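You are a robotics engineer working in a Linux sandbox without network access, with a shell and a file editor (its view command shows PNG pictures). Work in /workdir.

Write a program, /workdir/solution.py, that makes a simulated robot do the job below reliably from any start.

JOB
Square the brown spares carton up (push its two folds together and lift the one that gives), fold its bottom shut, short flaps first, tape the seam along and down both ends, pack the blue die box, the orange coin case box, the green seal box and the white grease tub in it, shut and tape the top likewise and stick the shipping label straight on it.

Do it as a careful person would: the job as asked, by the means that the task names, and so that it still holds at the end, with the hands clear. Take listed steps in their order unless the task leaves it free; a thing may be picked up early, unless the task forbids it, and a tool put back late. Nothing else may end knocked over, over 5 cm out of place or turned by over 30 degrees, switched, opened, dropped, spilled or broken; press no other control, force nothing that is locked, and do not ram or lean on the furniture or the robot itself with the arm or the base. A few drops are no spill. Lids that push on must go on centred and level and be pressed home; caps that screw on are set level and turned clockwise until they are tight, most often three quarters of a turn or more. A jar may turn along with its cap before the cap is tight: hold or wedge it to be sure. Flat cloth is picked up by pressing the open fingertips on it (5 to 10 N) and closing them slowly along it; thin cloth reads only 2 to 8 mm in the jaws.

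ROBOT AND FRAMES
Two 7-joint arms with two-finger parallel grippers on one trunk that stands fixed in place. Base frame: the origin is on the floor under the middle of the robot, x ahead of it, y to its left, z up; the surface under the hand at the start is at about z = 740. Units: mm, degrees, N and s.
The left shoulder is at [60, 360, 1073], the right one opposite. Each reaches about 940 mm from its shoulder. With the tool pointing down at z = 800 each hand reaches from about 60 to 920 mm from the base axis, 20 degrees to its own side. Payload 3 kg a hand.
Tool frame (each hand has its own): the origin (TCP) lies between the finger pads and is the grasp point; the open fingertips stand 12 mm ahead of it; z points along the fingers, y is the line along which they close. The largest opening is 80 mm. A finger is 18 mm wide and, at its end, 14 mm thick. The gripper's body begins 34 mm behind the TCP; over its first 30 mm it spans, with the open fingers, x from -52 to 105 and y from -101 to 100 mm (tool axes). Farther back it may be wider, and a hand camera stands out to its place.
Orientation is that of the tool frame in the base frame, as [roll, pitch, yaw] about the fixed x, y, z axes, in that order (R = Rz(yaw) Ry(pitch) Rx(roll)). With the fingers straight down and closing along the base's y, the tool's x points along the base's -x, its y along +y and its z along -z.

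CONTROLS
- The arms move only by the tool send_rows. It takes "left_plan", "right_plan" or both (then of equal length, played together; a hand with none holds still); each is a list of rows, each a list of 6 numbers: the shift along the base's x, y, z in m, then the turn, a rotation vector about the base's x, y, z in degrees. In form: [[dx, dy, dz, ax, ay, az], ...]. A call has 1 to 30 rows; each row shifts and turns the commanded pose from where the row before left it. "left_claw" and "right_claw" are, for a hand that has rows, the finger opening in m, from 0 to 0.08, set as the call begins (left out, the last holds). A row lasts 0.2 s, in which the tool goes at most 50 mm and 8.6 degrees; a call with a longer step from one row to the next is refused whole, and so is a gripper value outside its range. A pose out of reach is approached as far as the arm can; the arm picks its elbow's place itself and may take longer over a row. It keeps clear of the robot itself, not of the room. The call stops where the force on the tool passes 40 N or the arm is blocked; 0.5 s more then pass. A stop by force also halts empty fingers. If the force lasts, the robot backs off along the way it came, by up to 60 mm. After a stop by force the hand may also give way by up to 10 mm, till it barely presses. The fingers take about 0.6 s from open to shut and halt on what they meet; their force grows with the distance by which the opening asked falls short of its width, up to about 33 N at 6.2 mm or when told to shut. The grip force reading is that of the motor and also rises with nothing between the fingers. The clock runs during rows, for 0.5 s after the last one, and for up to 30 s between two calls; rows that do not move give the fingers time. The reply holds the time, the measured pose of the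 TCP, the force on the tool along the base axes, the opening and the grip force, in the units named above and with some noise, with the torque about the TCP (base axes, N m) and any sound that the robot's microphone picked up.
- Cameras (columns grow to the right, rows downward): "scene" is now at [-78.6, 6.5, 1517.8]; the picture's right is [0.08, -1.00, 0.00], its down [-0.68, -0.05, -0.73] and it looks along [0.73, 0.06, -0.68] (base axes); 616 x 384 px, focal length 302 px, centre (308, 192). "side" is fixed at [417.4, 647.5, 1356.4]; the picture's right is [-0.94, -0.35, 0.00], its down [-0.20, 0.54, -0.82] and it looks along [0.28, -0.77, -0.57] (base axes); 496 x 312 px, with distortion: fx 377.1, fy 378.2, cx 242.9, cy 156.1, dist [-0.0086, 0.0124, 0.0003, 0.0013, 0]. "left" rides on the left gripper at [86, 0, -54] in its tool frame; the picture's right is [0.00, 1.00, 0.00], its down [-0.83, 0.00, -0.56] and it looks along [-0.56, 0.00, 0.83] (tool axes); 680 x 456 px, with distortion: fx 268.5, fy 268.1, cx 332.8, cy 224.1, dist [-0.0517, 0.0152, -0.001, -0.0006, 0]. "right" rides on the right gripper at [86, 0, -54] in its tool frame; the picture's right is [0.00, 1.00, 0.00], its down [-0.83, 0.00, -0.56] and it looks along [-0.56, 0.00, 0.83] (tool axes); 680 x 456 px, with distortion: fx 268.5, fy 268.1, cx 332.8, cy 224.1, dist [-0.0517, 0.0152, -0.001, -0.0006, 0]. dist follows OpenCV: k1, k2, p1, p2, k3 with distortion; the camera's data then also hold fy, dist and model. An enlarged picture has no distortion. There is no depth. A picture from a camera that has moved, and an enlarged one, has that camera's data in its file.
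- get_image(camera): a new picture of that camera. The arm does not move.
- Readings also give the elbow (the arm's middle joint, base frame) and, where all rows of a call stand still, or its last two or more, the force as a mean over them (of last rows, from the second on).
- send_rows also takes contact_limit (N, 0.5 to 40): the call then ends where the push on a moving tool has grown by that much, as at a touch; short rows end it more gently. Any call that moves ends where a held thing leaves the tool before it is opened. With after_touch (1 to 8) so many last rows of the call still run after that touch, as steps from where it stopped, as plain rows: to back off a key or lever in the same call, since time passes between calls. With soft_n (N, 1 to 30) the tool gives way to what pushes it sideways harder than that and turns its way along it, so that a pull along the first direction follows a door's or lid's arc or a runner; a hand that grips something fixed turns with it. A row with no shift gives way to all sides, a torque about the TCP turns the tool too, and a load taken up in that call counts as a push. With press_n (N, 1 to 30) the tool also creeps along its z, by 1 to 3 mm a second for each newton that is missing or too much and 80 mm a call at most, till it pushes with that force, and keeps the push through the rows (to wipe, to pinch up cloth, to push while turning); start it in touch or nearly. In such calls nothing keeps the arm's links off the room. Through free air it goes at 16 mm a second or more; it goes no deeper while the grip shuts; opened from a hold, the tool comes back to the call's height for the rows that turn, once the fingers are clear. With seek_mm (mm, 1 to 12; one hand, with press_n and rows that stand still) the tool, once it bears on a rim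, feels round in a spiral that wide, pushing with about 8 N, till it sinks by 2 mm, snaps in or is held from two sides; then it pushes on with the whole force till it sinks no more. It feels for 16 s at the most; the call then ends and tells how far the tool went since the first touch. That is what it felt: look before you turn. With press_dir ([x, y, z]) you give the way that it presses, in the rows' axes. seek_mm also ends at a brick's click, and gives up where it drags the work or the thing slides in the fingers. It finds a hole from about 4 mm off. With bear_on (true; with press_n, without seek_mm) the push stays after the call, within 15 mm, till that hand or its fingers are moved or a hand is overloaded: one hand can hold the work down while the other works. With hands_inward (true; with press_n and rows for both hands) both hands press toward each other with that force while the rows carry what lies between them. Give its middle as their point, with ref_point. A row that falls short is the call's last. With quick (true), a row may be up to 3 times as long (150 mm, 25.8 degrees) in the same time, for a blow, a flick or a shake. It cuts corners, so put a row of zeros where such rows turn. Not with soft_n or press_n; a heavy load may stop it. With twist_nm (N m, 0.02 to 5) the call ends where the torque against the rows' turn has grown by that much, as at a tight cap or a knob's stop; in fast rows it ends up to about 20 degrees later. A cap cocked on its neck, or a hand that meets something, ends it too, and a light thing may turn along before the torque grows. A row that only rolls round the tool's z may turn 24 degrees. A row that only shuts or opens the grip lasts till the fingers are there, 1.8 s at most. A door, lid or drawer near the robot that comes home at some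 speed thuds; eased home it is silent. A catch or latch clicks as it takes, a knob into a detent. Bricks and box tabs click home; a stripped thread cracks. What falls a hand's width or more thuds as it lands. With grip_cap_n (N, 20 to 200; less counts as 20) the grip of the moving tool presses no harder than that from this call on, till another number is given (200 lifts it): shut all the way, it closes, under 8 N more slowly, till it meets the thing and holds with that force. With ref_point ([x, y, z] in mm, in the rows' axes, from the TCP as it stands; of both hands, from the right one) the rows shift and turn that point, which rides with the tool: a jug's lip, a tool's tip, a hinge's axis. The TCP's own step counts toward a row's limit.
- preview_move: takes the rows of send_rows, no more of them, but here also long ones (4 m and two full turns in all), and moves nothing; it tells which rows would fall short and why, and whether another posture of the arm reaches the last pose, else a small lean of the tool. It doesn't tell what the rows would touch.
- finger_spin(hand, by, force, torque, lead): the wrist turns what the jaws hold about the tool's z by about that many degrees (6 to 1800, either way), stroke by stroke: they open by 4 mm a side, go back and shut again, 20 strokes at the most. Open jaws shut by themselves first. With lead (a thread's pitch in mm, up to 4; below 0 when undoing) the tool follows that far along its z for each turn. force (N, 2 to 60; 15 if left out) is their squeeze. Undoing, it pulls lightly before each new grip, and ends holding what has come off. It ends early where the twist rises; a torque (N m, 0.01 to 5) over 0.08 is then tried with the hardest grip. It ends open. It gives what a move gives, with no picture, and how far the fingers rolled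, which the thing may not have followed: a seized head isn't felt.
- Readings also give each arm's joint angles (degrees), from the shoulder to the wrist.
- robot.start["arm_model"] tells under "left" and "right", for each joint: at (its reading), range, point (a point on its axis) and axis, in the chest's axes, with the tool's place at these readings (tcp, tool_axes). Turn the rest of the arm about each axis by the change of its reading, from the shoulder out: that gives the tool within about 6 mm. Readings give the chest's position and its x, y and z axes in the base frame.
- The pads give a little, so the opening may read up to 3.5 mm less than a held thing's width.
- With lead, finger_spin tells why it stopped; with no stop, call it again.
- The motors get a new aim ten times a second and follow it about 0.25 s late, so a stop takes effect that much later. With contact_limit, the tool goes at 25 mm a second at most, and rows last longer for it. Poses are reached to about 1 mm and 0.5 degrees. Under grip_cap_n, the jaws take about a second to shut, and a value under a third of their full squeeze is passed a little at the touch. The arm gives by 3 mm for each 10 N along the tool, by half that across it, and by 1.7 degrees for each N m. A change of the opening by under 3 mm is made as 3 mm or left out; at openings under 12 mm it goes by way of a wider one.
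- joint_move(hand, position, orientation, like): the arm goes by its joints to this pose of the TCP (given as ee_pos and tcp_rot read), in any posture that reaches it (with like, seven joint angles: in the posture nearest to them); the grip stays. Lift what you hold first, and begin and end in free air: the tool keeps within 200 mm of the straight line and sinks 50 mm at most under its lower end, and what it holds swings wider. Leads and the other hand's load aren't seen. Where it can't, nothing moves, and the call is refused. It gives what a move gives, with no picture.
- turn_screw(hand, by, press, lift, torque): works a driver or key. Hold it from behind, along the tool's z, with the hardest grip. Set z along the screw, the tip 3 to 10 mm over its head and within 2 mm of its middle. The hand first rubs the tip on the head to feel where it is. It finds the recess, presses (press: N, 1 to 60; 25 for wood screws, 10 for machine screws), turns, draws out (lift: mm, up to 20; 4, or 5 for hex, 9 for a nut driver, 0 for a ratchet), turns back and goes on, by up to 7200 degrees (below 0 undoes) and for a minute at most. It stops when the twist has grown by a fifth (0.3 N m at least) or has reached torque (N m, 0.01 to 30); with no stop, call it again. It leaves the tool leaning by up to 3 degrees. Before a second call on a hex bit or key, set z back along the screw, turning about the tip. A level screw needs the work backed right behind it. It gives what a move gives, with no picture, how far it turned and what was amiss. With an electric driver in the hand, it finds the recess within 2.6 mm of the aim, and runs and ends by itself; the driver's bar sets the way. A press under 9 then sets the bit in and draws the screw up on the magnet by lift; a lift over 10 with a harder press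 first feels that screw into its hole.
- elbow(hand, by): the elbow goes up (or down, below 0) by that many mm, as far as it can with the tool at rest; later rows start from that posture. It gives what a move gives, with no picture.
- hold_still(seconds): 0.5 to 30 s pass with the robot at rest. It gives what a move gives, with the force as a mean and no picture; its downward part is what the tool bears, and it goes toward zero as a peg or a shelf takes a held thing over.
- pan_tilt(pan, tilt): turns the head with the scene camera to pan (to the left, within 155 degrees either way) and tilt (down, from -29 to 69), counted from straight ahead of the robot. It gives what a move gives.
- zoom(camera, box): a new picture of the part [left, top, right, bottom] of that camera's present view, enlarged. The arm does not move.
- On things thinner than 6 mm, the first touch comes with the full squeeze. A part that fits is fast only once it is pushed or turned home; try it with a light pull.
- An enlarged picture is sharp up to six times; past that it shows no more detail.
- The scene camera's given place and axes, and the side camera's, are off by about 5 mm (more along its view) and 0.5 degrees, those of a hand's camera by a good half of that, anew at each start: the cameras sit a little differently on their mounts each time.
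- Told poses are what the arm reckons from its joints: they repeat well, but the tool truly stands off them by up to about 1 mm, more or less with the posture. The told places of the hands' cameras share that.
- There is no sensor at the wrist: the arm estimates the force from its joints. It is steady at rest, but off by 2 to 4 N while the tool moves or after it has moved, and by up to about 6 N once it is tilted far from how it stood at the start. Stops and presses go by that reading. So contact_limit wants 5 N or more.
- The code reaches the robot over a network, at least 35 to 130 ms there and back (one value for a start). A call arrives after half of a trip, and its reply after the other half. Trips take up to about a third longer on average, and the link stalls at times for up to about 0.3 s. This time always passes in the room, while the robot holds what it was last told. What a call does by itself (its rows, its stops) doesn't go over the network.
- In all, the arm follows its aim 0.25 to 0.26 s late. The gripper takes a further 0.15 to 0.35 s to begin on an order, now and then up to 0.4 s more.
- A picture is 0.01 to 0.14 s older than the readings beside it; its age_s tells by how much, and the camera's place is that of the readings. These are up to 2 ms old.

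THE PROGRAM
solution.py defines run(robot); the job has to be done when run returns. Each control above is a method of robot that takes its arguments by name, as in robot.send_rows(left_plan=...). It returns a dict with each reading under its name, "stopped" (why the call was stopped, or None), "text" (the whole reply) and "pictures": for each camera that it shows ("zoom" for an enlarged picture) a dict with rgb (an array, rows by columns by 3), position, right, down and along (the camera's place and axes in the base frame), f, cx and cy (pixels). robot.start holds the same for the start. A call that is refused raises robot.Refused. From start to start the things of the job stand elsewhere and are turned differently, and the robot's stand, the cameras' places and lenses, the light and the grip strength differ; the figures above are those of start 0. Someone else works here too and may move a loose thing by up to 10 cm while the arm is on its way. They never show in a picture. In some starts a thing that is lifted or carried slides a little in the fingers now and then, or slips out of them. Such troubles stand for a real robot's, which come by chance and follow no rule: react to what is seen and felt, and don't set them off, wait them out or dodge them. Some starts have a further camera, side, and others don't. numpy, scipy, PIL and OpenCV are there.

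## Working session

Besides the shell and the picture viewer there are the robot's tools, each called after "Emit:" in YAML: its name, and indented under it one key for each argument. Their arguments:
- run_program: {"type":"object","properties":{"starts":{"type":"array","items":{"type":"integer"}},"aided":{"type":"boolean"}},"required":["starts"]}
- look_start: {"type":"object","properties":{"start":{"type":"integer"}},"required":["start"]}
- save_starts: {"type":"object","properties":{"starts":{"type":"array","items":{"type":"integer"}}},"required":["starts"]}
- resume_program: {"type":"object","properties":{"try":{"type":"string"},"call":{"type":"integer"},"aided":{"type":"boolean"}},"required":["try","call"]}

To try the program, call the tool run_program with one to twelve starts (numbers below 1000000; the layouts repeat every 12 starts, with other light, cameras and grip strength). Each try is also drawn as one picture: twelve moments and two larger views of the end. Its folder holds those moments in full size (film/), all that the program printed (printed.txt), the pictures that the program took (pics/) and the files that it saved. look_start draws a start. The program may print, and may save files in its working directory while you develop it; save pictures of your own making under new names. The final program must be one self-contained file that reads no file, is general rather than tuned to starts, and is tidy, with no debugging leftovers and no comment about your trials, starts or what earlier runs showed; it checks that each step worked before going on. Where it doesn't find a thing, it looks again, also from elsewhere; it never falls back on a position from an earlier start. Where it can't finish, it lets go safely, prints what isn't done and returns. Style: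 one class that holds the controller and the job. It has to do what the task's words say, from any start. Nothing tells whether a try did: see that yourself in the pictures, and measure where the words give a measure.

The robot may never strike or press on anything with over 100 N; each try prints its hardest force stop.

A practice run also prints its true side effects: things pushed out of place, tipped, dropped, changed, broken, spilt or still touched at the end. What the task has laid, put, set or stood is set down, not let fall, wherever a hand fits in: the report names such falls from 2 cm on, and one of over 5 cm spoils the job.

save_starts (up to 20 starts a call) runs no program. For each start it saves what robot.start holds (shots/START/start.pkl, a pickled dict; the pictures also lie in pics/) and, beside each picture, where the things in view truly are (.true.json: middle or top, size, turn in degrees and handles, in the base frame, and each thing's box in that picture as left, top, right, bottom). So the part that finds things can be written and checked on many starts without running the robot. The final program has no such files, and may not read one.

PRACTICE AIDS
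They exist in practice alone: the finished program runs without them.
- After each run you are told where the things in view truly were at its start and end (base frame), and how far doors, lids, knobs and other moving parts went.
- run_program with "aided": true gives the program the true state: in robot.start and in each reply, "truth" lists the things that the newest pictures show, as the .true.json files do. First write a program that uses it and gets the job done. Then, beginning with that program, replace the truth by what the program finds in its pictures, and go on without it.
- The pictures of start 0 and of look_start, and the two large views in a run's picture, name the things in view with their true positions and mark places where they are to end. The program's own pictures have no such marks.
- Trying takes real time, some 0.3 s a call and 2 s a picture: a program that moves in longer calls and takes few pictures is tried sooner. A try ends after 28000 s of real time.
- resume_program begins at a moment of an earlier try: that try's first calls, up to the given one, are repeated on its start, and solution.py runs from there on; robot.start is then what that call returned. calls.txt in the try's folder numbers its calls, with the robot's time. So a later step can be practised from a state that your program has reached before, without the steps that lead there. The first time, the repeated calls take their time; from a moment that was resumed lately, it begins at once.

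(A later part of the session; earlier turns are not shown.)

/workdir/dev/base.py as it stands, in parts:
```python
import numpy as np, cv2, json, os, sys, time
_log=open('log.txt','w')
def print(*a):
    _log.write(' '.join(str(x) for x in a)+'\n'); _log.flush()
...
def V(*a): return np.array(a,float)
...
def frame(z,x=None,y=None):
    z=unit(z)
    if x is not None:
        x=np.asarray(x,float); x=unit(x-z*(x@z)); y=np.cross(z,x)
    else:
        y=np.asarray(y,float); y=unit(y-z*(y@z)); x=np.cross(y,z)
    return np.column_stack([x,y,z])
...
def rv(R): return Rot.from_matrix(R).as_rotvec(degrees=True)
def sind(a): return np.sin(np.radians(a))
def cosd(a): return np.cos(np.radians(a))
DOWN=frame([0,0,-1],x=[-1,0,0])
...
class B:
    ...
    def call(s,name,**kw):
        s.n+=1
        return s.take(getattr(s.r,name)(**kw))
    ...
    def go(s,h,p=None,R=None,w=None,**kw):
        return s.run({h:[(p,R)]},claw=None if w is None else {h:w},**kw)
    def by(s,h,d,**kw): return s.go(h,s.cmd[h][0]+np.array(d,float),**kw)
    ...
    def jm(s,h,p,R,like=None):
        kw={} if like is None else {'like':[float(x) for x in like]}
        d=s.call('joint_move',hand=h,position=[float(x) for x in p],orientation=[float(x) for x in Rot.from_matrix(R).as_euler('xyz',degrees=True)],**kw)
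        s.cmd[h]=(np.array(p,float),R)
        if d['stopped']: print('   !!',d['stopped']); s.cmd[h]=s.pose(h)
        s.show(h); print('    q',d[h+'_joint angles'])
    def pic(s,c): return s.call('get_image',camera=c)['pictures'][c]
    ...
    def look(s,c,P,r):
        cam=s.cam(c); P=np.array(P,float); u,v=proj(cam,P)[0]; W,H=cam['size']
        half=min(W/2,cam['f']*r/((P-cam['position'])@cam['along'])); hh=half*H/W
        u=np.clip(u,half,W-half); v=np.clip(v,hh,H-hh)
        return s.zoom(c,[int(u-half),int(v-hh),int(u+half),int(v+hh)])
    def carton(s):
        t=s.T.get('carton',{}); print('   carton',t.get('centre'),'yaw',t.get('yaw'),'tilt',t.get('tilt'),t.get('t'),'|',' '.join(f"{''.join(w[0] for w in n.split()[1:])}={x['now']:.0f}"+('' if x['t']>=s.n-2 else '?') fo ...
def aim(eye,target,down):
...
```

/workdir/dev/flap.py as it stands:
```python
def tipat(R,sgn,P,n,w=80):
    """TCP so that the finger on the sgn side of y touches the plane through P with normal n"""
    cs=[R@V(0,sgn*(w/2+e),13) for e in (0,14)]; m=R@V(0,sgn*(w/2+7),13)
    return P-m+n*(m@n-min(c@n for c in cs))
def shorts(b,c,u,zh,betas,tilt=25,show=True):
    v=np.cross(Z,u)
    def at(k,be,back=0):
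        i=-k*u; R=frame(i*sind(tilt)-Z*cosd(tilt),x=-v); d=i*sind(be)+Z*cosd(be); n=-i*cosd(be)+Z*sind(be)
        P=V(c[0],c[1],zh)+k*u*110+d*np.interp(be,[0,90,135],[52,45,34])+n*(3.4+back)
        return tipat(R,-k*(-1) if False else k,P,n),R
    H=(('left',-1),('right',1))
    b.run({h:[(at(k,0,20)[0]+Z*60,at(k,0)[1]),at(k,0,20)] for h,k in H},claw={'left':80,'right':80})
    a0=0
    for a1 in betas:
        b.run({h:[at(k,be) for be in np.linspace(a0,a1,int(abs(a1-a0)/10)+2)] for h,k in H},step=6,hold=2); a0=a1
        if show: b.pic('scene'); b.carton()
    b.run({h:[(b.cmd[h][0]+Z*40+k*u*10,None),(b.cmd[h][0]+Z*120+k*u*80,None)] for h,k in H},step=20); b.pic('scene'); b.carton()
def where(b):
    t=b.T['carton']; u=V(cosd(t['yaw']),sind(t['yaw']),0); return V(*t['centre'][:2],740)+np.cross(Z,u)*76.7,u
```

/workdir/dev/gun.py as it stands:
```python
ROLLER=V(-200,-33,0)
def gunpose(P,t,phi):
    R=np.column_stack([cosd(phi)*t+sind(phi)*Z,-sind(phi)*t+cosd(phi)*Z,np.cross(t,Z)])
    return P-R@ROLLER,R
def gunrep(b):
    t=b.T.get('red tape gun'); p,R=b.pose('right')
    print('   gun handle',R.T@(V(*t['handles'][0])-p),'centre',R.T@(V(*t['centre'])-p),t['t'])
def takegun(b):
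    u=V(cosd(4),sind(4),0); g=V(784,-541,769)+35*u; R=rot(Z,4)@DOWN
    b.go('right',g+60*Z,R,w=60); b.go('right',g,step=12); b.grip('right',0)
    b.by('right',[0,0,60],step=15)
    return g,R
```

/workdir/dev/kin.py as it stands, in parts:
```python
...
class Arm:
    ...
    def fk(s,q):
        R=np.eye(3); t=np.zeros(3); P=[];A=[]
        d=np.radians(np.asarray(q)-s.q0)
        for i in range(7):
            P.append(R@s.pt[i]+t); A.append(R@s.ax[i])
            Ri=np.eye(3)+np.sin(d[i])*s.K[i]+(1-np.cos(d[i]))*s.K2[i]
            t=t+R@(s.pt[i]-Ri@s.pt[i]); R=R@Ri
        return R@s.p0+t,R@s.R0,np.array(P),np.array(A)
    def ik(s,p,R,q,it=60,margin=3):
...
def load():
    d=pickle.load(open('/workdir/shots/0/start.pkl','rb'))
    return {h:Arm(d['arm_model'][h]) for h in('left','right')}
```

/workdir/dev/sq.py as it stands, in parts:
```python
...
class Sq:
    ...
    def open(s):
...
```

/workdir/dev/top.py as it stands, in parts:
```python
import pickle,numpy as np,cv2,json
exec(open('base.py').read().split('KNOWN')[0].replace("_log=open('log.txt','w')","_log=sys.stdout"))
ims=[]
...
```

Emit:
resume_program:
  try: "023_start0"
  call: 88
  aided: true

```text
start 0: the program ran to its end; ended at 150 s after 22 calls; force stops 0; side effects: none; picture: runs/024_start0/film.png
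truly, at the start (base frame, mm): brown spares carton middle [731.0, -161.0, 742.0], turned -105.0 degrees; blue die box middle [618.0, 131.0, 760.0], turned -73.0 degrees; brown spares carton inside top [688.0, -149.0, 818.0], turned -105.0 degrees; orange coin case box middle [624.0, 32.0, 757.0], turned -41.0 degrees; green seal box middle [724.0, 100.0, 752.0], turned -23.0 degrees; white grease tub middle [645.0, 223.0, 759.0], turned 169.0 degrees; shipping label middle [839.0, 260.0, 815.0], turned -95.0 degrees; brown spares carton back bottom flap middle [607.0, -283.0, 751.0], turned to 0.0 degrees (shut 90.0, open 0.0); brown spares carton back wall middle [693.0, -306.0, 751.0], turned to 178.0 degrees (shut 90.0, open 0.0); brown spares carton right bottom flap middle [602.0, -318.0, 744.0], turned to -0.0 degrees (shut 90.0, open 0.0); brown spares carton front bottom flap middle [645.0, -138.0, 742.0], turned to 0.0 degrees (shut 90.0, open 0.0); brown spares carton left bottom flap middle [658.0, -105.0, 748.0], turned to 0.0 degrees (shut 90.0, open 0.0); brown spares carton left wall middle [740.0, -127.0, 748.0], turned to 2.0 degrees (shut 90.0, open 0.0); brown spares carton back top flap middle [779.0, -328.0, 751.0], turned to 0.0 degrees (shut 90.0, open 0.0); brown spares carton front top flap middle [817.0, -183.0, 742.0], turned to 0.0 degrees (shut 90.0, open 0.0); brown spares carton left top flap middle [822.0, -148.0, 748.0], turned to 0.0 degrees (shut 90.0, open 0.0)
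truly, at the end (base frame, mm): brown spares carton middle [594.0, -110.0, 866.0], turned -90.0 degrees; blue die box middle [619.0, 419.0, 760.0], turned 0.0 degrees; brown spares carton inside top [670.0, -109.0, 911.0], turned -90.0 degrees; orange coin case box middle [719.0, 419.0, 757.0], turned 0.0 degrees; green seal box middle [819.0, 419.0, 752.0], turned -1.0 degrees; white grease tub middle [645.0, 223.0, 759.0], turned 169.0 degrees; shipping label middle [904.0, 316.0, 815.0], turned -169.0 degrees; brown spares carton right bottom flap middle [671.0, -187.0, 925.0], turned to 71.7 degrees (shut 90.0, open 0.0); brown spares carton left bottom flap middle [670.0, -36.0, 926.0], turned to 71.2 degrees (shut 90.0, open 0.0); brown spares carton right wall middle [671.0, -223.0, 866.0], turned to 88.3 degrees (shut 90.0, open 0.0); brown spares carton left wall middle [671.0, 0.0, 866.0], turned to 88.3 degrees (shut 90.0, open 0.0); brown spares carton back bottom flap middle [747.0, -114.0, 955.0], turned to 0.0 degrees (shut 90.0, open 0.0); brown spares carton front bottom flap middle [594.0, -110.0, 955.0], turned to 0.1 degrees (shut 90.0, open 0.0); brown spares carton right top flap middle [670.0, -223.0, 782.0], turned to -0.0 degrees (shut 90.0, open 0.0); brown spares carton back wall middle [747.0, -114.0, 866.0], turned to 91.7 degrees (shut 90.0, open 0.0); brown spares carton left top flap middle [671.0, 0.0, 782.0], turned to 0.0 degrees (shut 90.0, open 0.0)
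truly, parts that move: brown spares carton back bottom flap turns from 90 (shut) to 0 (open) degrees: 0 at the start, 0 to 0 on the way, 0 at the end; brown spares carton back wall turns from 90 (shut) to 0 (open) degrees: 178 at the start, 89.8 to 178 on the way, 91.7 at the end; brown spares carton right bottom flap turns from 90 (shut) to 0 (open) degrees: -0 at the start, -0 to 132.7 on the way, 71.7 at the end; brown spares carton front bottom flap turns from 90 (shut) to 0 (open) degrees: 0 at the start, 0 to 0.1 on the way, 0.1 at the end; brown spares carton left bottom flap turns from 90 (shut) to 0 (open) degrees: 0 at the start, 0 to 131.9 on the way, 71.2 at the end; brown spares carton left wall turns from 90 (shut) to 0 (open) degrees: 2 at the start, 2 to 90.2 on the way, 88.3 at the end; brown spares carton back top flap turns from 90 (shut) to 0 (open) degrees: 0 at the start, 0 to 0.1 on the way, -0 at the end; brown spares carton front top flap turns from 90 (shut) to 0 (open) degrees: 0 at the start, 0 to 0.2 on the way, 0.2 at the end
```

```bash
cd /workdir/dev; ./pr
```

```text
#2 l [673.2  77.3 956.9] e[ 0.2 -0.2 -0.5] a0.2 F[-0.1  0.8  0.5] w80.0 r [ 666.1 -298.2  957.4] e[-0.3 -0.1 -0. ] a0.5 F[0.6 1.  1. ] w80.0
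#3 l [672.   31.9 951.8] e[-0.1  2.6 -0.3] a0.3 F[-1.   5.8  1.2] w79.2 r [ 668.  -252.8  951.8] e[ 0.7 -2.8 -0.3] a0.6 F[-0.9 -3.8  2.4] w79.2
   carton [594.0, -109.0, 866.0] yaw -90.0 tilt 90 4 | bbf=0 fbf=0 lbf=27 rbf=27 ltf=0 rtf=-0 bw=91 lw=89 rw=89
#5 l [672.1  10.  933.1] e[0.3 1.3 0.5] a0.3 F[-0.1  3.3  5.8] w79.8 r [ 668.6 -231.3  933.7] e[ 1.  -1.9  1.1] a0.5 F[ 0.  -1.5  6.3] w79.8
   carton [594.0, -109.0, 866.0] yaw -91.0 tilt 90 6 | bbf=0 fbf=0 lbf=56 rbf=56 ltf=0 rtf=-0 bw=91 lw=89 rw=89
#7 l [671.3   1.8 913.8] e[-0.4 -0.9  2. ] a0.4 F[0.3 2.1 7. ] w80.0 r [ 668.3 -223.   914.4] e[0.6 0.4 2.6] a0.4 F[0.1 2.4 7.5] w80.0
   carton [594.0, -109.0, 866.0] yaw -91.0 tilt 90 8 | bbf=0 fbf=0 lbf=82 rbf=83 ltf=0 rtf=-0 bw=91 lw=89 rw=89
#9 l [671.4  28.8 951. ] e[-0.7 -0.5 -1.1] a0.2 F[-0.1  0.4  0.9] w80.0 r [ 667.5 -250.8  951.6] e[ 0.2 -0.8 -0.5] a0.4 F[-1.2  1.6  2.2] w80.0
   carton [594.0, -109.0, 866.0] yaw -90.0 tilt 90 10 | bbf=0 fbf=0 lbf=41 rbf=42 ltf=0 rtf=-0 bw=91 lw=89 rw=89
#11 l [671.4   5.6 900.6] e[-0.3 -1.6  1.1] a0.4 F[ 0.3 -4.3  5.6] w80.0 r [ 667.7 -225.9  900.6] e[0.1 2.  1.1] a0.4 F[0.1 5.6 5.7] w80.0
   carton [593.0, -110.0, 866.0] yaw -90.0 tilt 90 12 | bbf=0 fbf=0 lbf=101 rbf=102 ltf=0 rtf=-0 bw=91 lw=89 rw=89
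#13 l [671.1  14.  889.2] e[-0.8 -2.6  0.8] a0.2 F[ 0.5 -3.5  3.8] w80.0 r [ 667.7 -235.3  888.6] e[0.2 2.  0.2] a0.3 F[0.9 8.1 4.2] w80.0
   carton [593.0, -109.0, 866.0] yaw -90.0 tilt 90 14 | bbf=0 fbf=0 lbf=124 rbf=126 ltf=0 rtf=-0 bw=91 lw=88 rw=89
#15 l [671.3  16.6 885.4] e[-0.6 -2.1  0.5] a0.2 F[-0.7 -5.   5.2] w80.0 r [ 667.6 -237.7  884.9] e[ 0.2  1.7 -0. ] a0.3 F[0.5 7.9 3.8] w80.0
   carton [593.0, -109.0, 866.0] yaw -90.0 tilt 90 16 | bbf=0 fbf=0 lbf=132 rbf=133 ltf=0 rtf=-0 bw=91 lw=88 rw=89
#17 l [671.1   3.7 918.1] e[-0.6  0.1 -0.4] a0.2 F[-1.   0.9  0.7] w80.0 r [ 667.8 -225.3  917.9] e[ 0.1 -1.1 -0.6] a0.3 F[0.3 1.9 0. ] w80.0
   carton [594.0, -110.0, 866.0] yaw -90.0 tilt 90 18 | bbf=0 fbf=0 lbf=76 rbf=78 ltf=0 rtf=-0 bw=92 lw=88 rw=88
#19 l [ 672.7   84.2 1037.3] e[-0.4  0.7 -1.2] a0.2 F[0.2 1.7 1.7] w80.0 r [ 666.9 -304.9 1037.5] e[ 0.6 -0.7 -1. ] a0.4 F[-0.5  0.5 -0.8] w80.0
   carton [594.0, -110.0, 866.0] yaw -90.0 tilt 90 20 | bbf=0 fbf=0 lbf=71 rbf=72 ltf=0 rtf=-0 bw=92 lw=88 rw=88
```

```bash
cd /workdir/dev; python3 - <<'E'
s=open('flap.py').read()
s=s.replace("for a1 in betas:\n","for a1 in betas:\n        if a1<0: b.call('hold_still',seconds=-a1); b.pic('scene'); print('hold',-a1); b.carton(); continue\n")
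open('flap.py','w').write(s)
s=open('base.py').read()
s=s.replace("if 'now' in x))","if 'now' in x and abs(x['now'])>1.5 and n!='carton back wall'))")
open('base.py','w').write(s)
E
cat > e1.py <<'E'
def run(robot):
    b=B(robot); b.pic('scene'); c,u=where(b)
    shorts(b,c,u,913.5,(142,70,-10,142,-5,70,142,-25,70,-10,152,162,70,-20))
E
./mk flap.py e1.py
```

```text
(no output)
```

Emit:
resume_program:
  try: "023_start0"
  call: 88
  aided: true

```text
start 0: the program ran to its end; ended at 234 s after 33 calls; force stops 0; side effects: none; picture: runs/025_start0/film.png
truly, at the start (base frame, mm): brown spares carton middle [731.0, -161.0, 742.0], turned -105.0 degrees; blue die box middle [618.0, 131.0, 760.0], turned -73.0 degrees; brown spares carton inside top [688.0, -149.0, 818.0], turned -105.0 degrees; orange coin case box middle [624.0, 32.0, 757.0], turned -41.0 degrees; green seal box middle [724.0, 100.0, 752.0], turned -23.0 degrees; white grease tub middle [645.0, 223.0, 759.0], turned 169.0 degrees; shipping label middle [839.0, 260.0, 815.0], turned -95.0 degrees; brown spares carton back bottom flap middle [607.0, -283.0, 751.0], turned to 0.0 degrees (shut 90.0, open 0.0); brown spares carton back wall middle [693.0, -306.0, 751.0], turned to 178.0 degrees (shut 90.0, open 0.0); brown spares carton right bottom flap middle [602.0, -318.0, 744.0], turned to -0.0 degrees (shut 90.0, open 0.0); brown spares carton front bottom flap middle [645.0, -138.0, 742.0], turned to 0.0 degrees (shut 90.0, open 0.0); brown spares carton left bottom flap middle [658.0, -105.0, 748.0], turned to 0.0 degrees (shut 90.0, open 0.0); brown spares carton left wall middle [740.0, -127.0, 748.0], turned to 2.0 degrees (shut 90.0, open 0.0);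 brown spares carton back top flap middle [779.0, -328.0, 751.0], turned to 0.0 degrees (shut 90.0, open 0.0); brown spares carton front top flap middle [817.0, -183.0, 742.0], turned to 0.0 degrees (shut 90.0, open 0.0); brown spares carton left top flap middle [822.0, -148.0, 748.0], turned to 0.0 degrees (shut 90.0, open 0.0)
truly, at the end (base frame, mm): brown spares carton middle [595.0, -108.0, 866.0], turned -90.0 degrees; blue die box middle [619.0, 419.0, 760.0], turned 0.0 degrees; brown spares carton inside top [672.0, -109.0, 911.0], turned -90.0 degrees; orange coin case box middle [719.0, 419.0, 757.0], turned 0.0 degrees; green seal box middle [819.0, 419.0, 752.0], turned -1.0 degrees; white grease tub middle [645.0, 223.0, 759.0], turned 169.0 degrees; shipping label middle [904.0, 316.0, 815.0], turned -169.0 degrees; brown spares carton right bottom flap middle [672.0, -185.0, 914.0], turned to 88.9 degrees (shut 90.0, open 0.0); brown spares carton left bottom flap middle [671.0, -37.0, 914.0], turned to 88.2 degrees (shut 90.0, open 0.0); brown spares carton right wall middle [671.0, -223.0, 866.0], turned to 88.4 degrees (shut 90.0, open 0.0); brown spares carton left wall middle [673.0, 1.0, 866.0], turned to 88.4 degrees (shut 90.0, open 0.0); brown spares carton front bottom flap middle [595.0, -108.0, 955.0], turned to 0.1 degrees (shut 90.0, open 0.0); brown spares carton back bottom flap middle [749.0, -114.0, 955.0], turned to 0.0 degrees (shut 90.0, open 0.0); brown spares carton back wall middle [749.0, -114.0, 866.0], turned to 91.6 degrees (shut 90.0, open 0.0); brown spares carton right top flap middle [671.0, -223.0, 782.0], turned to -0.0 degrees (shut 90.0, open 0.0); brown spares carton left top flap middle [673.0, 1.0, 782.0],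 turned to 0.0 degrees (shut 90.0, open 0.0)
truly, parts that move: brown spares carton back bottom flap turns from 90 (shut) to 0 (open) degrees: 0 at the start, 0 to 0 on the way, 0 at the end; brown spares carton back wall turns from 90 (shut) to 0 (open) degrees: 178 at the start, 90.5 to 178 on the way, 91.6 at the end; brown spares carton right bottom flap turns from 90 (shut) to 0 (open) degrees: -0 at the start, -0 to 154.4 on the way, 88.9 at the end; brown spares carton front bottom flap turns from 90 (shut) to 0 (open) degrees: 0 at the start, 0 to 0.1 on the way, 0.1 at the end; brown spares carton left bottom flap turns from 90 (shut) to 0 (open) degrees: 0 at the start, 0 to 153.7 on the way, 88.2 at the end; brown spares carton left wall turns from 90 (shut) to 0 (open) degrees: 2 at the start, 2 to 89.5 on the way, 88.4 at the end; brown spares carton back top flap turns from 90 (shut) to 0 (open) degrees: 0 at the start, 0 to 0 on the way, 0 at the end; brown spares carton front top flap turns from 90 (shut) to 0 (open) degrees: 0 at the start, 0 to 0 on the way, 0 at the end
```

```bash
cd /workdir/dev; ./pr | cut -c1-130
```

```text
#2 l [673.2  77.5 956.2] e[ 0.2  0.  -1.2] a0.2 F[-0.1  0.9  0.3] w80.0 r [ 666.1 -298.5  956.5] e[-0.3 -0.4 -0.9] a0.4 F[1.  0.9 
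#4 l [670.9  15.9 885.5] e[-1.  -2.8  0.6] a0.4 F[-0.9 -1.8  4.6] w80.0 r [ 667.5 -237.   885.7] e[0.1 2.4 0.8] a0.3 F[-0.3  7.   
   carton [594.0, -108.0, 866.0] yaw -91.0 tilt 90 5 | lbf=130 rbf=132 lw=89 rw=89
#6 l [671.3   5.6 924.4] e[-0.4  0.2 -0.7] a0.2 F[-0.5  0.   1.8] w80.0 r [ 667.9 -226.5  924.8] e[ 0.2 -0.5 -0.3] a0.3 F[-0.8  0.
   carton [594.0, -108.0, 866.0] yaw -91.0 tilt 90 7 | lbf=68 rbf=70 lw=89 rw=89
hold 10
   carton [594.0, -108.0, 866.0] yaw -91.0 tilt 90 9 | lbf=68 rbf=70 lw=89 rw=89
#10 l [671.2  17.5 884.5] e[-0.7 -1.2 -0.4] a0.4 F[ 0.1 -3.3  4.8] w80.0 r [ 667.6 -238.9  884.4] e[ 0.2  0.5 -0.5] a0.3 F[0.2 4.8
   carton [594.0, -109.0, 866.0] yaw -91.0 tilt 90 11 | lbf=133 rbf=135 lw=89 rw=89
hold 5
   carton [594.0, -109.0, 866.0] yaw -91.0 tilt 90 13 | lbf=133 rbf=135 lw=89 rw=89
#14 l [671.1   5.1 924.7] e[-0.6 -0.3 -0.4] a0.2 F[1.2 0.8 3.1] w80.0 r [ 667.8 -226.6  924.6] e[ 0.1 -0.6 -0.5] a0.3 F[1.1 1.5 0.
   carton [595.0, -109.0, 866.0] yaw -91.0 tilt 90 15 | lbf=80 rbf=81 lw=89 rw=89
#16 l [671.6  17.9 884. ] e[-0.3 -0.8 -0.9] a0.3 F[-0.7 -1.6  5. ] w80.0 r [ 667.6 -239.1  884.3] e[ 0.2  0.3 -0.6] a0.4 F[-1.3  5
   carton [595.0, -108.0, 866.0] yaw -91.0 tilt 90 17 | lbf=134 rbf=136 lw=89 rw=89
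hold 25
   carton [595.0, -108.0, 866.0] yaw -91.0 tilt 90 19 | lbf=134 rbf=136 lw=89 rw=89
#20 l [671.5   5.5 923.9] e[-0.2  0.1 -1.2] a0.2 F[-0.2  0.1  0.9] w80.0 r [ 668.4 -226.5  924.4] e[ 0.7 -0.5 -0.7] a0.3 F[-0.7  2
   carton [595.0, -108.0, 866.0] yaw -91.0 tilt 90 21 | lbf=81 rbf=82 lw=89 rw=89
hold 10
   carton [595.0, -108.0, 866.0] yaw -91.0 tilt 90 23 | lbf=81 rbf=82 lw=89 rw=89
#24 l [671.9  22.  880.6] e[-0.1 -0.6  0.3] a0.4 F[ 3.5 -1.   6.8] w80.0 r [ 668.  -243.7  881. ] e[ 0.6 -0.4  0.7] a0.4 F[-1.6  4
   carton [595.0, -108.0, 866.0] yaw -90.0 tilt 90 25 | lbf=144 rbf=145 lw=88 rw=88
#26 l [671.7  26.6 877.2] e[-0.4 -0.8  0.9] a0.5 F[-0.4 -2.4  8.8] w80.0 r [ 667.7 -247.9  877.3] e[0.4 0.2 1. ] a0.5 F[0.9 5.8 6.
   carton [595.0, -108.0, 866.0] yaw -90.0 tilt 90 27 | lbf=154 rbf=154 lw=88 rw=88
#28 l [671.    5.5 923.4] e[-0.7  0.1 -1.7] a0.2 F[-1.6  1.6  0.5] w80.0 r [ 668.2 -227.2  924.4] e[ 0.5 -1.2 -0.7] a0.3 F[ 0.1  1
   carton [595.0, -108.0, 866.0] yaw -90.0 tilt 90 29 | lbf=88 rbf=89 lw=88 rw=88
hold 20
   carton [595.0, -108.0, 866.0] yaw -90.0 tilt 90 31 | lbf=88 rbf=89 lw=88 rw=88
#32 l [ 672.6   86.  1043.7] e[-0.5  0.7 -1.4] a0.3 F[0.6 1.4 2. ] w80.0 r [ 666.8 -306.5 1043.7] e[ 0.5 -0.5 -1.4] a0.3 F[-0.4  2
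   carton [595.0, -108.0, 866.0] yaw -90.0 tilt 90 33 | lbf=88 rbf=89 lw=88 rw=88
```

```bash
cd /workdir/dev; cat >> flap.py <<'E'
def longflap(b,h,c,u,zh,k,betas):
    """k=-1 near flap, +1 far flap"""
    v=np.cross(Z,u); i=-k*v; R=frame(-Z,x=-v)
    def at(be,pre=0):
        d=i*sind(be)+Z*cosd(be); n=-i*cosd(be)+Z*sind(be)
        return V(c[0],c[1],zh)+k*v*75+d*75+n*3.4+Z*(12-pre)-i*np.interp(be,[0,90],[-2,4]),R
    b.go(h,*at(0,-40),w=60); b.go(h,*at(0,-3),step=12); a0=0
    for a1 in betas:
        if a1<0: b.call('hold_still',seconds=-a1); continue
        b.run({h:[at(be,np.interp(be,[0,10],[0,2.5])) for be in np.linspace(a0,a1,int(abs(a1-a0)/5)+2)]},step=4,hold=2); a0=a1
        b.pic('scene'); b.carton()
    b.run({h:[at(be,0) for be in np.linspace(a0,45,6)]+[at(45,-40)]},step=10); b.pic('scene'); b.carton()
E
cat > e1.py <<'E'
def run(robot):
    b=B(robot); b.pic('scene'); c,u=where(b)
    b.go('left',[560,250,1050],DOWN); b.go('right',[640,-250,1050],DOWN)
    longflap(b,'right',c,u,917,-1,(15,30,50,70,90,-4)); c,u=where(b); b.by('right',Z*30)
    longflap(b,'right',c,u,917,1,(15,30,50,70,90,-4)); b.pic('side')
E
./mk flap.py e1.py;  tail -1 ../runs/025_start0/calls.txt
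```

```text
121 234.3 s get_image
```

Emit:
resume_program:
  try: "025_start0"
  call: 121
  aided: true

```text
start 0: the program ran to its end; ended at 290 s after 35 calls; force stops 0; side effects: none; picture: runs/026_start0/film.png
truly, at the start (base frame, mm): brown spares carton middle [731.0, -161.0, 742.0], turned -105.0 degrees; blue die box middle [618.0, 131.0, 760.0], turned -73.0 degrees; brown spares carton inside top [688.0, -149.0, 818.0], turned -105.0 degrees; orange coin case box middle [624.0, 32.0, 757.0], turned -41.0 degrees; green seal box middle [724.0, 100.0, 752.0], turned -23.0 degrees; white grease tub middle [645.0, 223.0, 759.0], turned 169.0 degrees; shipping label middle [839.0, 260.0, 815.0], turned -95.0 degrees; brown spares carton back bottom flap middle [607.0, -283.0, 751.0], turned to 0.0 degrees (shut 90.0, open 0.0); brown spares carton back wall middle [693.0, -306.0, 751.0], turned to 178.0 degrees (shut 90.0, open 0.0); brown spares carton right bottom flap middle [602.0, -318.0, 744.0], turned to -0.0 degrees (shut 90.0, open 0.0); brown spares carton front bottom flap middle [645.0, -138.0, 742.0], turned to 0.0 degrees (shut 90.0, open 0.0); brown spares carton left bottom flap middle [658.0, -105.0, 748.0], turned to 0.0 degrees (shut 90.0, open 0.0); brown spares carton left wall middle [740.0, -127.0, 748.0], turned to 2.0 degrees (shut 90.0, open 0.0); brown spares carton back top flap middle [779.0, -328.0, 751.0], turned to 0.0 degrees (shut 90.0, open 0.0); brown spares carton front top flap middle [817.0, -183.0, 742.0], turned to 0.0 degrees (shut 90.0, open 0.0); brown spares carton left top flap middle [822.0, -148.0, 748.0], turned to 0.0 degrees (shut 90.0, open 0.0)
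truly, at the end (base frame, mm): brown spares carton middle [595.0, -107.0, 866.0], turned -90.0 degrees; blue die box middle [619.0, 419.0, 760.0], turned 0.0 degrees; brown spares carton inside top [672.0, -108.0, 911.0], turned -90.0 degrees; orange coin case box middle [719.0, 419.0, 757.0], turned 0.0 degrees; green seal box middle [819.0, 419.0, 752.0], turned -1.0 degrees; white grease tub middle [645.0, 223.0, 759.0], turned 169.0 degrees; shipping label middle [904.0, 316.0, 815.0], turned -169.0 degrees; brown spares carton back bottom flap middle [719.0, -114.0, 941.0], turned to 51.1 degrees (shut 90.0, open 0.0); brown spares carton front bottom flap middle [625.0, -107.0, 941.0], turned to 50.8 degrees (shut 90.0, open 0.0); brown spares carton left bottom flap middle [671.0, -37.0, 914.0], turned to 88.6 degrees (shut 90.0, open 0.0); brown spares carton right bottom flap middle [673.0, -184.0, 914.0], turned to 88.9 degrees (shut 90.0, open 0.0); brown spares carton back wall middle [749.0, -114.0, 866.0], turned to 92.2 degrees (shut 90.0, open 0.0); brown spares carton left wall middle [673.0, 1.0, 866.0], turned to 87.8 degrees (shut 90.0, open 0.0); brown spares carton right wall middle [671.0, -222.0, 866.0], turned to 87.8 degrees (shut 90.0, open 0.0); brown spares carton back top flap middle [748.0, -114.0, 778.0], turned to 1.5 degrees (shut 90.0, open 0.0); brown spares carton front top flap middle [595.0, -107.0, 778.0], turned to 0.5 degrees (shut 90.0, open 0.0)
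truly, parts that move: brown spares carton back bottom flap turns from 90 (shut) to 0 (open) degrees: 0 at the start, 0 to 89.5 on the way, 51.1 at the end; brown spares carton back wall turns from 90 (shut) to 0 (open) degrees: 178 at the start, 90.5 to 178 on the way, 92.2 at the end; brown spares carton right bottom flap turns from 90 (shut) to 0 (open) degrees: -0 at the start, -0 to 154.4 on the way, 88.9 at the end; brown spares carton front bottom flap turns from 90 (shut) to 0 (open) degrees: 0 at the start, 0 to 89.4 on the way, 50.8 at the end; brown spares carton left bottom flap turns from 90 (shut) to 0 (open) degrees: 0 at the start, 0 to 153.7 on the way, 88.6 at the end; brown spares carton left wall turns from 90 (shut) to 0 (open) degrees: 2 at the start, 2 to 89.5 on the way, 87.8 at the end; brown spares carton back top flap turns from 90 (shut) to 0 (open) degrees: 0 at the start, -2.8 to 6.5 on the way, 1.5 at the end; brown spares carton front top flap turns from 90 (shut) to 0 (open) degrees: 0 at the start, -2.4 to 4.2 on the way, 0.5 at the end
```

```bash
cd /workdir/dev; ./pr | cut -c1-130
```

```text
#2 l [ 559.9  250.5 1050.4] e[-0.1  0.5  0.4] a0.2 F[1.6 1.6 1.2] w80.0
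#3 r [ 640.1 -250.4 1050.4] e[ 0.1 -0.4  0.4] a0.4 F[ 0.2  0.6 -0.4] w80.0
#4 r [ 595.2 -109.1 1044.2] e[-0.1 -1.1  0.2] a0.5 F[-0.9  0.9 -1. ] w60.0
#5 r [ 595.2 -108.3 1008. ] e[-0.1 -0.3  1. ] a0.3 F[ 0.   0.7 -0.7] w60.0
#6 r [ 613.4 -107.7 1004.2] e[-0.4  0.3  4.4] a0.2 F[-3.6 -0.4  7.1] w60.0
   carton [600.0, -108.0, 866.0] yaw -90.0 tilt 90 7 | fbf=10 lbf=88 rbf=89 ftf=-2 lw=88 rw=88
#8 r [ 631.4 -107.8  999.6] e[0.1 0.2 6.4] a0.2 F[-2.8  1.  11.3] w60.0
   carton [601.0, -108.0, 866.0] yaw -90.0 tilt 90 9 | fbf=23 lbf=88 rbf=89 ftf=-2 lw=88 rw=88
#10 r [ 650.7 -108.   981.8] e[0.1 0.  4.5] a0.2 F[0.9 2.  8.5] w60.0
   carton [594.0, -108.0, 866.0] yaw -90.0 tilt 90 11 | fbf=48 lbf=88 rbf=89 ftf=3 lw=88 rw=88
#12 r [ 664.  -108.   958.5] e[0.7 0.  3.2] a0.1 F[0.4 0.8 5.7] w60.0
   carton [592.0, -108.0, 866.0] yaw -90.0 tilt 90 13 | fbf=69 lbf=89 rbf=89 ftf=4 lw=88 rw=88
#14 r [ 668.1 -108.3  932.3] e[ 0.4 -0.3  2.4] a0.1 F[1.1 0.  4.7] w60.0
   carton [591.0, -108.0, 866.0] yaw -90.0 tilt 90 15 | fbf=89 lbf=90 rbf=90 ftf=4 lw=88 rw=88
#17 r [ 646.  -108.3 1025.5] e[-0.3 -0.3  1.1] a0.3 F[-1.7  1.1 -3.5] w60.0
   carton [591.0, -108.0, 866.0] yaw -90.0 tilt 90 18 | fbf=51 lbf=88 rbf=89 ftf=2 lw=88 rw=88
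#19 r [ 646.2 -108.5 1054.2] e[-0.1 -0.5 -0.2] a0.4 F[ 0.5  2.  -2. ] w60.0
#20 r [ 743.3 -108.6 1043.9] e[-0.8 -0.6 -0.1] a0.4 F[-2.5 -0.3 -1.1] w60.0
#21 r [ 744.2 -108.3 1007.3] e[ 0.1 -0.3  0.3] a0.4 F[-0.7  2.2 -0.1] w60.0
#22 r [ 726.7 -108.4 1004.8] e[ 1.1 -0.4  5. ] a0.2 F[2.9 1.1 6. ] w60.0
   carton [585.0, -108.0, 866.0] yaw -90.0 tilt 90 23 | bbf=8 fbf=51 lbf=88 rbf=89 btf=-2 ftf=2? lw=88 rw=88
#24 r [ 709.3 -108.5 1001.2] e[ 1.2 -0.5  8. ] a0.4 F[ 3.   0.5 12.2] w60.0
   carton [582.0, -108.0, 866.0] yaw -90.0 tilt 90 25 | bbf=19 fbf=51 lbf=88 rbf=89 btf=-3 ftf=2? lw=88 rw=88
#26 r [ 689.1 -108.3  982.3] e[ 0.3 -0.3  5. ] a0.2 F[0.6 1.2 8.5] w60.0
   carton [592.0, -108.0, 866.0] yaw -90.0 tilt 90 27 | bbf=47 fbf=51 lbf=88 rbf=89 btf=5 lw=88 rw=88
#28 r [ 676.2 -108.3  958.5] e[ 0.1 -0.3  3.2] a0.1 F[0.1 0.6 5.1] w60.0
   carton [595.0, -108.0, 866.0] yaw -90.0 tilt 90 29 | bbf=69 fbf=51 lbf=88 rbf=89 btf=6 lw=88 rw=88
#30 r [ 671.7 -108.   932. ] e[0.  0.  2.1] a0.2 F[-0.5  0.6  5.6] w60.0
   carton [596.0, -108.0, 866.0] yaw -90.0 tilt 90 31 | bbf=89 fbf=51 lbf=90 rbf=90 btf=6 lw=88 rw=88
#33 r [ 692.9 -108.3 1024.6] e[-0.2 -0.3  0.2] a0.4 F[-1.   1.4 -1.2] w60.0
   carton [595.0, -107.0, 866.0] yaw -90.0 tilt 90 34 | bbf=51 fbf=51 lbf=89 rbf=89 lw=88 rw=88
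```

```bash
cd /workdir/dev; cat > e1.py <<'E'
def run(robot):
    b=B(robot); b.pic('scene'); c,u=where(b); v=np.cross(Z,u); t=-u; top=920.4
    b.go('right',[640,-450,1050]); takegun(b); b.go('right',[620,-480,1000],DOWN)
    R=frame(-Z,x=t); p=c+t*85; p[2]=top+12
    b.go('left',p+Z*80,R,w=50); b.go('left',p+Z*50); b.go('left',p-Z*5,step=5,hold=2); b.pic('scene'); b.carton()
    c,u=where(b); E=c-t*(113.4+12); E[2]=top
    b.jm('right',*gunpose(E-t*50+Z*20,t,110))
    b.go('right',*gunpose(E-t*10-Z*60,t,110),step=15); print('ready',b.n)
    b.go('right',*gunpose(E+t*3-Z*60,t,110),step=2,hold=3); b.look('scene',E,150); b.carton()
    b.go('right',*gunpose(E+t*3-Z*30,t,110),step=4,hold=2); b.look('scene',E,150); b.carton()
    b.go('right',*gunpose(E+t*3-Z*0,t,110),step=4,hold=2); b.look('scene',E,150); b.carton()
    K=E+t*12
    b.run({'right':[gunpose(K+8*(-t*cosd(a)+Z*sind(a)),t,110) for a in (0,30,60,90)]},step=3,hold=2); b.look('scene',E,150); b.carton()
    for d in (30,70):
        b.go('right',*gunpose(K+t*d+Z*7,t,110),step=4,hold=2); b.look('scene',E+t*50,150); b.carton()
    b.pic('side'); b.look('side',E+t*50,150)
E
./mk flap.py gun.py e1.py;  tail -1 ../runs/026_start0/calls.txt
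```

```text
156 290.1 s get_image
```

Emit:
resume_program:
  try: "026_start0"
  call: 156
  aided: true

```text
start 0: the program crashed; ended at 309 s after 12 calls; force stops 0; side effects: sp carton back bottom is still touched; sp carton front bottom is still touched; sp gun is still touched; picture: runs/027_start0/film.png
truly, at the start (base frame, mm): brown spares carton middle [731.0, -161.0, 742.0], turned -105.0 degrees; blue die box middle [618.0, 131.0, 760.0], turned -73.0 degrees; brown spares carton inside top [688.0, -149.0, 818.0], turned -105.0 degrees; orange coin case box middle [624.0, 32.0, 757.0], turned -41.0 degrees; green seal box middle [724.0, 100.0, 752.0], turned -23.0 degrees; white grease tub middle [645.0, 223.0, 759.0], turned 169.0 degrees; shipping label middle [839.0, 260.0, 815.0], turned -95.0 degrees; brown spares carton back bottom flap middle [607.0, -283.0, 751.0], turned to 0.0 degrees (shut 90.0, open 0.0); brown spares carton back wall middle [693.0, -306.0, 751.0], turned to 178.0 degrees (shut 90.0, open 0.0); brown spares carton right bottom flap middle [602.0, -318.0, 744.0], turned to -0.0 degrees (shut 90.0, open 0.0); brown spares carton front bottom flap middle [645.0, -138.0, 742.0], turned to 0.0 degrees (shut 90.0, open 0.0); brown spares carton left bottom flap middle [658.0, -105.0, 748.0], turned to 0.0 degrees (shut 90.0, open 0.0); brown spares carton left wall middle [740.0, -127.0, 748.0], turned to 2.0 degrees (shut 90.0, open 0.0); brown spares carton back top flap middle [779.0, -328.0, 751.0], turned to 0.0 degrees (shut 90.0, open 0.0); brown spares carton front top flap middle [817.0, -183.0, 742.0], turned to 0.0 degrees (shut 90.0, open 0.0); brown spares carton left top flap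 middle [822.0, -148.0, 748.0], turned to 0.0 degrees (shut 90.0, open 0.0)
truly, at the end (base frame, mm): brown spares carton middle [595.0, -107.0, 866.0], turned -90.0 degrees; blue die box middle [619.0, 419.0, 760.0], turned 0.0 degrees; brown spares carton inside top [671.0, -108.0, 911.0], turned -90.0 degrees; orange coin case box middle [719.0, 419.0, 757.0], turned 0.0 degrees; green seal box middle [819.0, 419.0, 752.0], turned -1.0 degrees; white grease tub middle [645.0, 223.0, 759.0], turned 169.0 degrees; shipping label middle [904.0, 316.0, 815.0], turned -169.0 degrees; brown spares carton left bottom flap middle [671.0, -37.0, 913.0], turned to 89.6 degrees (shut 90.0, open 0.0); brown spares carton left wall middle [673.0, 1.0, 866.0], turned to 87.8 degrees (shut 90.0, open 0.0); red tape gun middle [679.0, -463.0, 1001.0], turned 0.0 degrees; brown spares carton front bottom flap middle [633.0, -107.0, 918.0], turned to 88.4 degrees (shut 90.0, open 0.0); brown spares carton back bottom flap middle [710.0, -114.0, 918.0], turned to 88.3 degrees (shut 90.0, open 0.0); brown spares carton back wall middle [748.0, -114.0, 866.0], turned to 92.2 degrees (shut 90.0, open 0.0); brown spares carton left top flap middle [673.0, 1.0, 781.0], turned to 0.0 degrees (shut 90.0, open 0.0); brown spares carton right bottom flap middle [672.0, -184.0, 913.0], turned to 89.6 degrees (shut 90.0, open 0.0); brown spares carton front top flap middle [595.0, -107.0, 778.0], turned to 0.9 degrees (shut 90.0, open 0.0)
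truly, parts that move: brown spares carton back bottom flap turns from 90 (shut) to 0 (open) degrees: 0 at the start, 0 to 89.5 on the way, 88.3 at the end; brown spares carton back wall turns from 90 (shut) to 0 (open) degrees: 178 at the start, 91.6 to 178 on the way, 92.2 at the end; brown spares carton right bottom flap turns from 90 (shut) to 0 (open) degrees: -0 at the start, -0 to 89.7 on the way, 89.6 at the end; brown spares carton front bottom flap turns from 90 (shut) to 0 (open) degrees: 0 at the start, 0 to 89.4 on the way, 88.4 at the end; brown spares carton left bottom flap turns from 90 (shut) to 0 (open) degrees: 0 at the start, 0 to 89.7 on the way, 89.6 at the end; brown spares carton left wall turns from 90 (shut) to 0 (open) degrees: 2 at the start, 2 to 88.4 on the way, 87.8 at the end; brown spares carton back top flap turns from 90 (shut) to 0 (open) degrees: 0 at the start, -2.8 to 6.5 on the way, 1.5 at the end; brown spares carton front top flap turns from 90 (shut) to 0 (open) degrees: 0 at the start, -2.4 to 4.2 on the way, 0.9 at the end
Traceback (most recent call last):
  File "solution.py", line 160, in run
    b.jm('right',*gunpose(E-t*50+Z*20,t,110))
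    ~~~~^^^^^^^^^^^^^^^^^^^^^^^^^^^^^^^^^^^^^
  File "solution.py", line 87, in jm
    d=s.call('joint_move',hand=h,position=[float(x) for x in p],orientation=[float(x) for x in Rot.from_matrix(R).as_euler('xyz',degrees=True)],**kw)
  File "solution.py", line 45, in call
    return s.take(getattr(s.r,name)(**kw))
                  ~~~~~~~~~~~~~~~~~^^^^^^
Refused: it found no way there; nothing moved
```

```bash
cd /workdir/dev; ./pr | cut -c1-130; ./zm 3 0.9 1 9
```

```text
#2 r [ 639.7 -450.9 1051.3] e[-0.3 -0.9  1.3] a0.2 F[-1.   1.9 -0.3] w60.0
#3 r [ 819.1 -538.4  828.8] e[ 0.2  0.2 -0.2] a0.2 F[-1.6  1.1  0.6] w60.0
#4 r [ 819.2 -538.5  769.6] e[0.3 0.1 0.6] a0.2 F[-0.6 -0.1  0.2] w60.0
#5 r [ 818.9 -538.3  769.1] e[-0.   0.3  0.1] a0.2 F[-2.3  1.1  1.2] w22.0
#6 r [ 818.6 -538.3  829.2] e[-0.3  0.3  0.2] a0.3 F[-0.4  2.6 -4.4] w22.0
#7 r [ 621.  -479.8 1000.1] e[1.  0.2 0.1] a0.2 F[-1.6  1.7 -3.9] w22.0
#8 l [ 672.   -22.8 1011.9] e[ 0.3 -0.8 -0.5] a0.2 F[-0.8  1.9  1.6] w49.9
#9 l [671.9 -22.5 982.2] e[ 0.2 -0.5 -0.2] a0.2 F[-0.6 -0.3  3. ] w49.9
#10 l [672.8 -22.6 931.8] e[ 1.1 -0.6  4.4] a0.1 F[-0.8  1.3 10.8] w49.0
   carton [595.0, -107.0, 866.0] yaw -90.0 tilt 90 11 | bbf=88 fbf=88 lbf=90 rbf=90 lw=88 rw=88ls: cannot access '/workdir/runs/027_start0//pics/*zoom.png': No such file or directory
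Traceback (most recent call last):
  File "/workdir/dev/mont.py", line 10, in <module>
    w=max(m.width for m in ims);h=max(m.height for m in ims)
ValueError: max() iterable argument is empty
```

View /tmp/m.png

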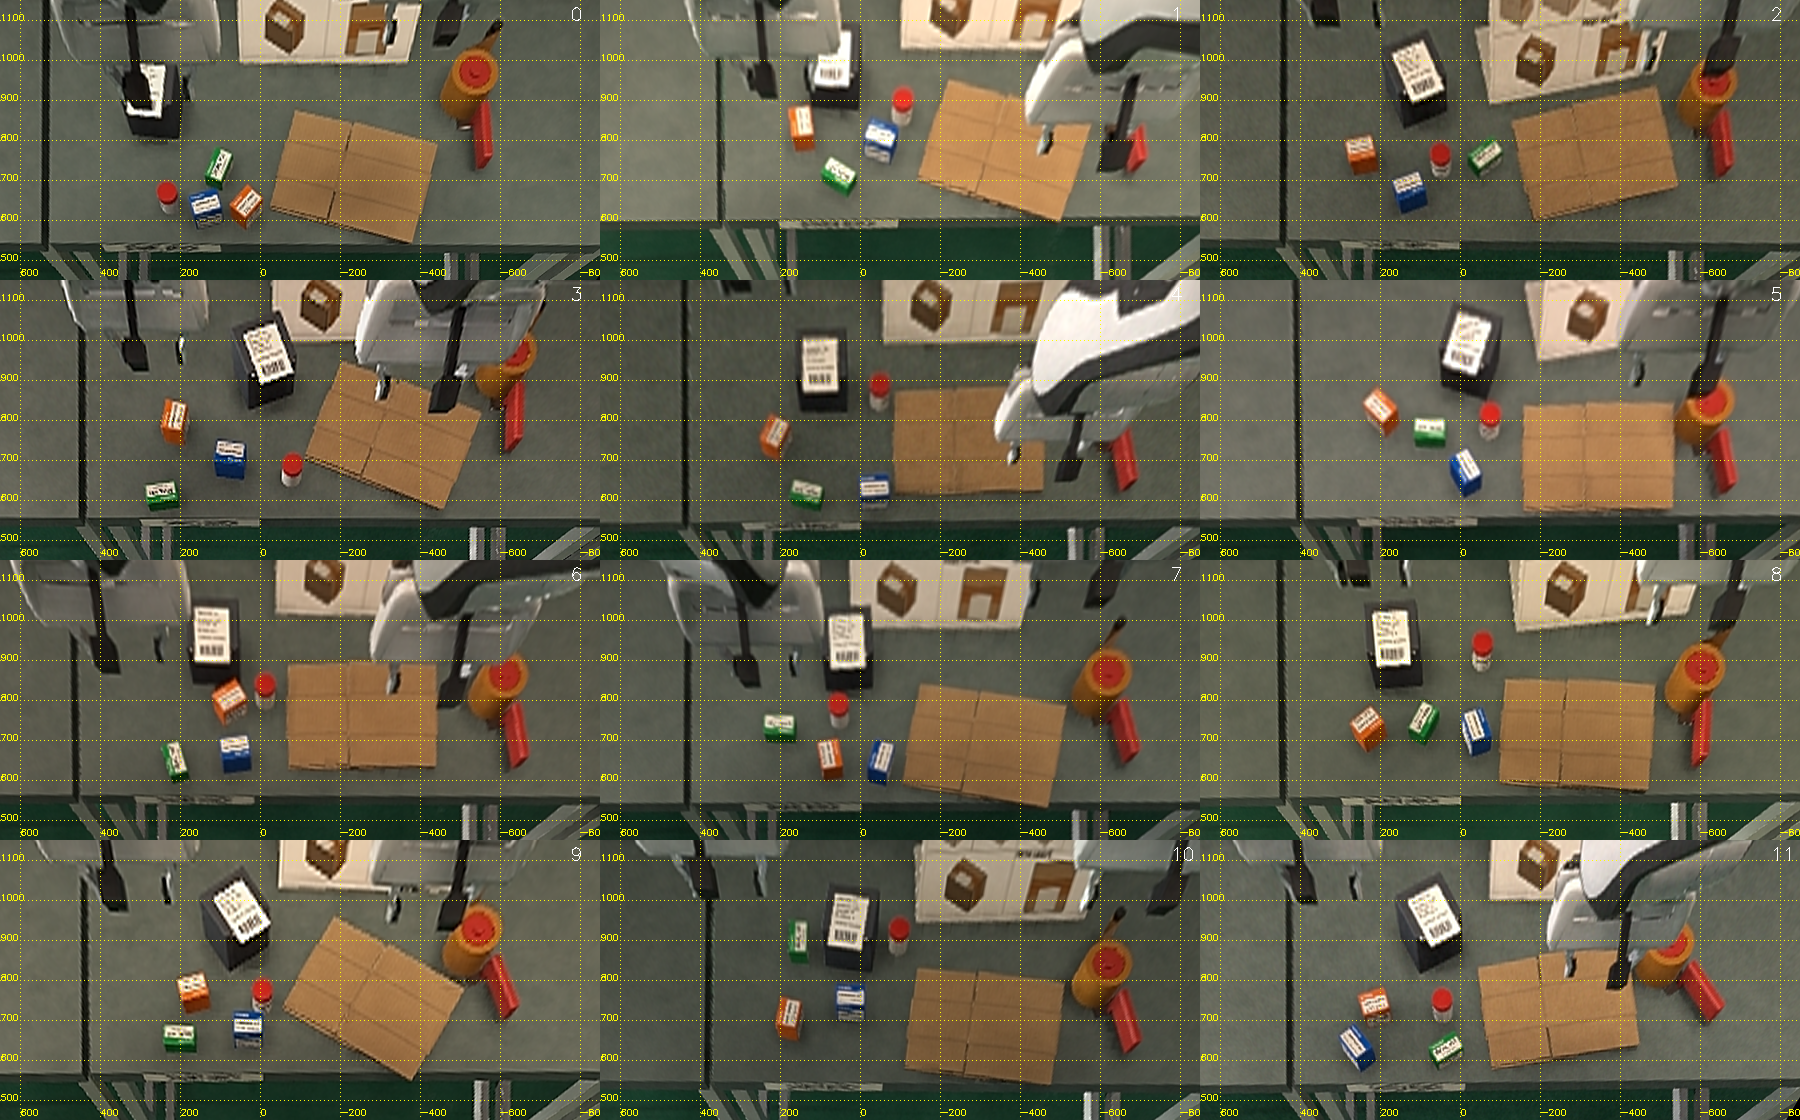

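```bash
cd /workdir/dev; sed -i 's|^python3|rm -f /tmp/m.png; python3|' zm zr; cat > k0.py <<'E'
import sys
exec(open('base.py').read().split('KNOWN')[0].replace("_log=open('log.txt','w')","_log=sys.stdout"))
from kin import *
A=load(); exec(open('gun.py').read())
rng=np.random.default_rng(0)
def sols(h,p,R,n=40):
    a=A[h]; out=[]
    for i in range(n):
        q=rng.uniform(a.lim[:,0],a.lim[:,1]); q[3]=abs(q[3]); q,e=a.ik(p,R,q)
        if e<1:
            el=a.fk(q)[2][3]
            if all(np.abs(q-o).max()>35 for o,_ in out): out.append((q,el))
    return out
def follow(h,q,poses,n=12):
    a=A[h]; p0,R0=a.fk(q)[:2]; res=[]
    for p,R in poses:
        r=rv(R@R0.T); w=0
        for s in np.linspace(0,1,n+1)[1:]:
            q,e=a.ik(p0+(p-p0)*s,Rot.from_rotvec(r*s,degrees=True).as_matrix()@R0,q); w=max(w,e)
        res.append((q.round(),round(w))); p0,R0=p,R
    return res
E
cat > k1.py <<'E'
exec(open('k0.py').read())
print(A['right'].lim.T)
t=Y
for P,phi in (([672,-235,860],110),([672,15,860],40)):
    p,R=gunpose(V(*P),t,phi); print(p)
    for q,el in sols('right',p,R): print('  ',q.round(),el.round())
E
python3 k1.py; grep -h " q " ../runs/01[123]_start0/printed.txt | head
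```

```text
[[-164.  -99. -164.    6. -164.  -33. -209.]
 [ 164.   99.  164.  174.  164.  179.  119.]]
[ 672.  -334.4 1036.7]
[ 672.   147.  1013.8]
   [ 95.  69. -73.  91. -77.  20. -84.] [ 110.  -51. 1165.]
   [-155.  -42. -151.   94. -132.   70.  -97.] [ 283. -211. 1260.]
   [ -80.  -96.   91.   98.   -2.    2. -132.] [  84.  -36. 1038.]
   [  62.   40.  -18.   92. -114.   53.  -87.] [ 206. -140. 1265.]
   [  34.   40.   17.   93. -127.   66.  -94.] [ 263. -193. 1267.]
   [-92. -56. 123.  90. -93.  32. -82.] [ 138.  -76. 1215.]
   [ 100.   96.  -89.   98.   -2.    2. -132.] [  84.  -36. 1038.]
    q [27.7, 12.5, -16.7, 132.7, -148.1, 57.4, -44.5]
    q [34.5, 7.7, -32.3, 137.6, -158.5, 54.8, -18.4]
    q [-8.4, 39.2, 45.7, 135.1, -3.3, -21.3, -38.4]
    q [-16.3, 36.3, 25.9, 99.6, 93.3, 65.6, 33.4]
    q [-40.8, 55.6, 61.8, 115.3, -32.7, 22.8, -46.6]
```

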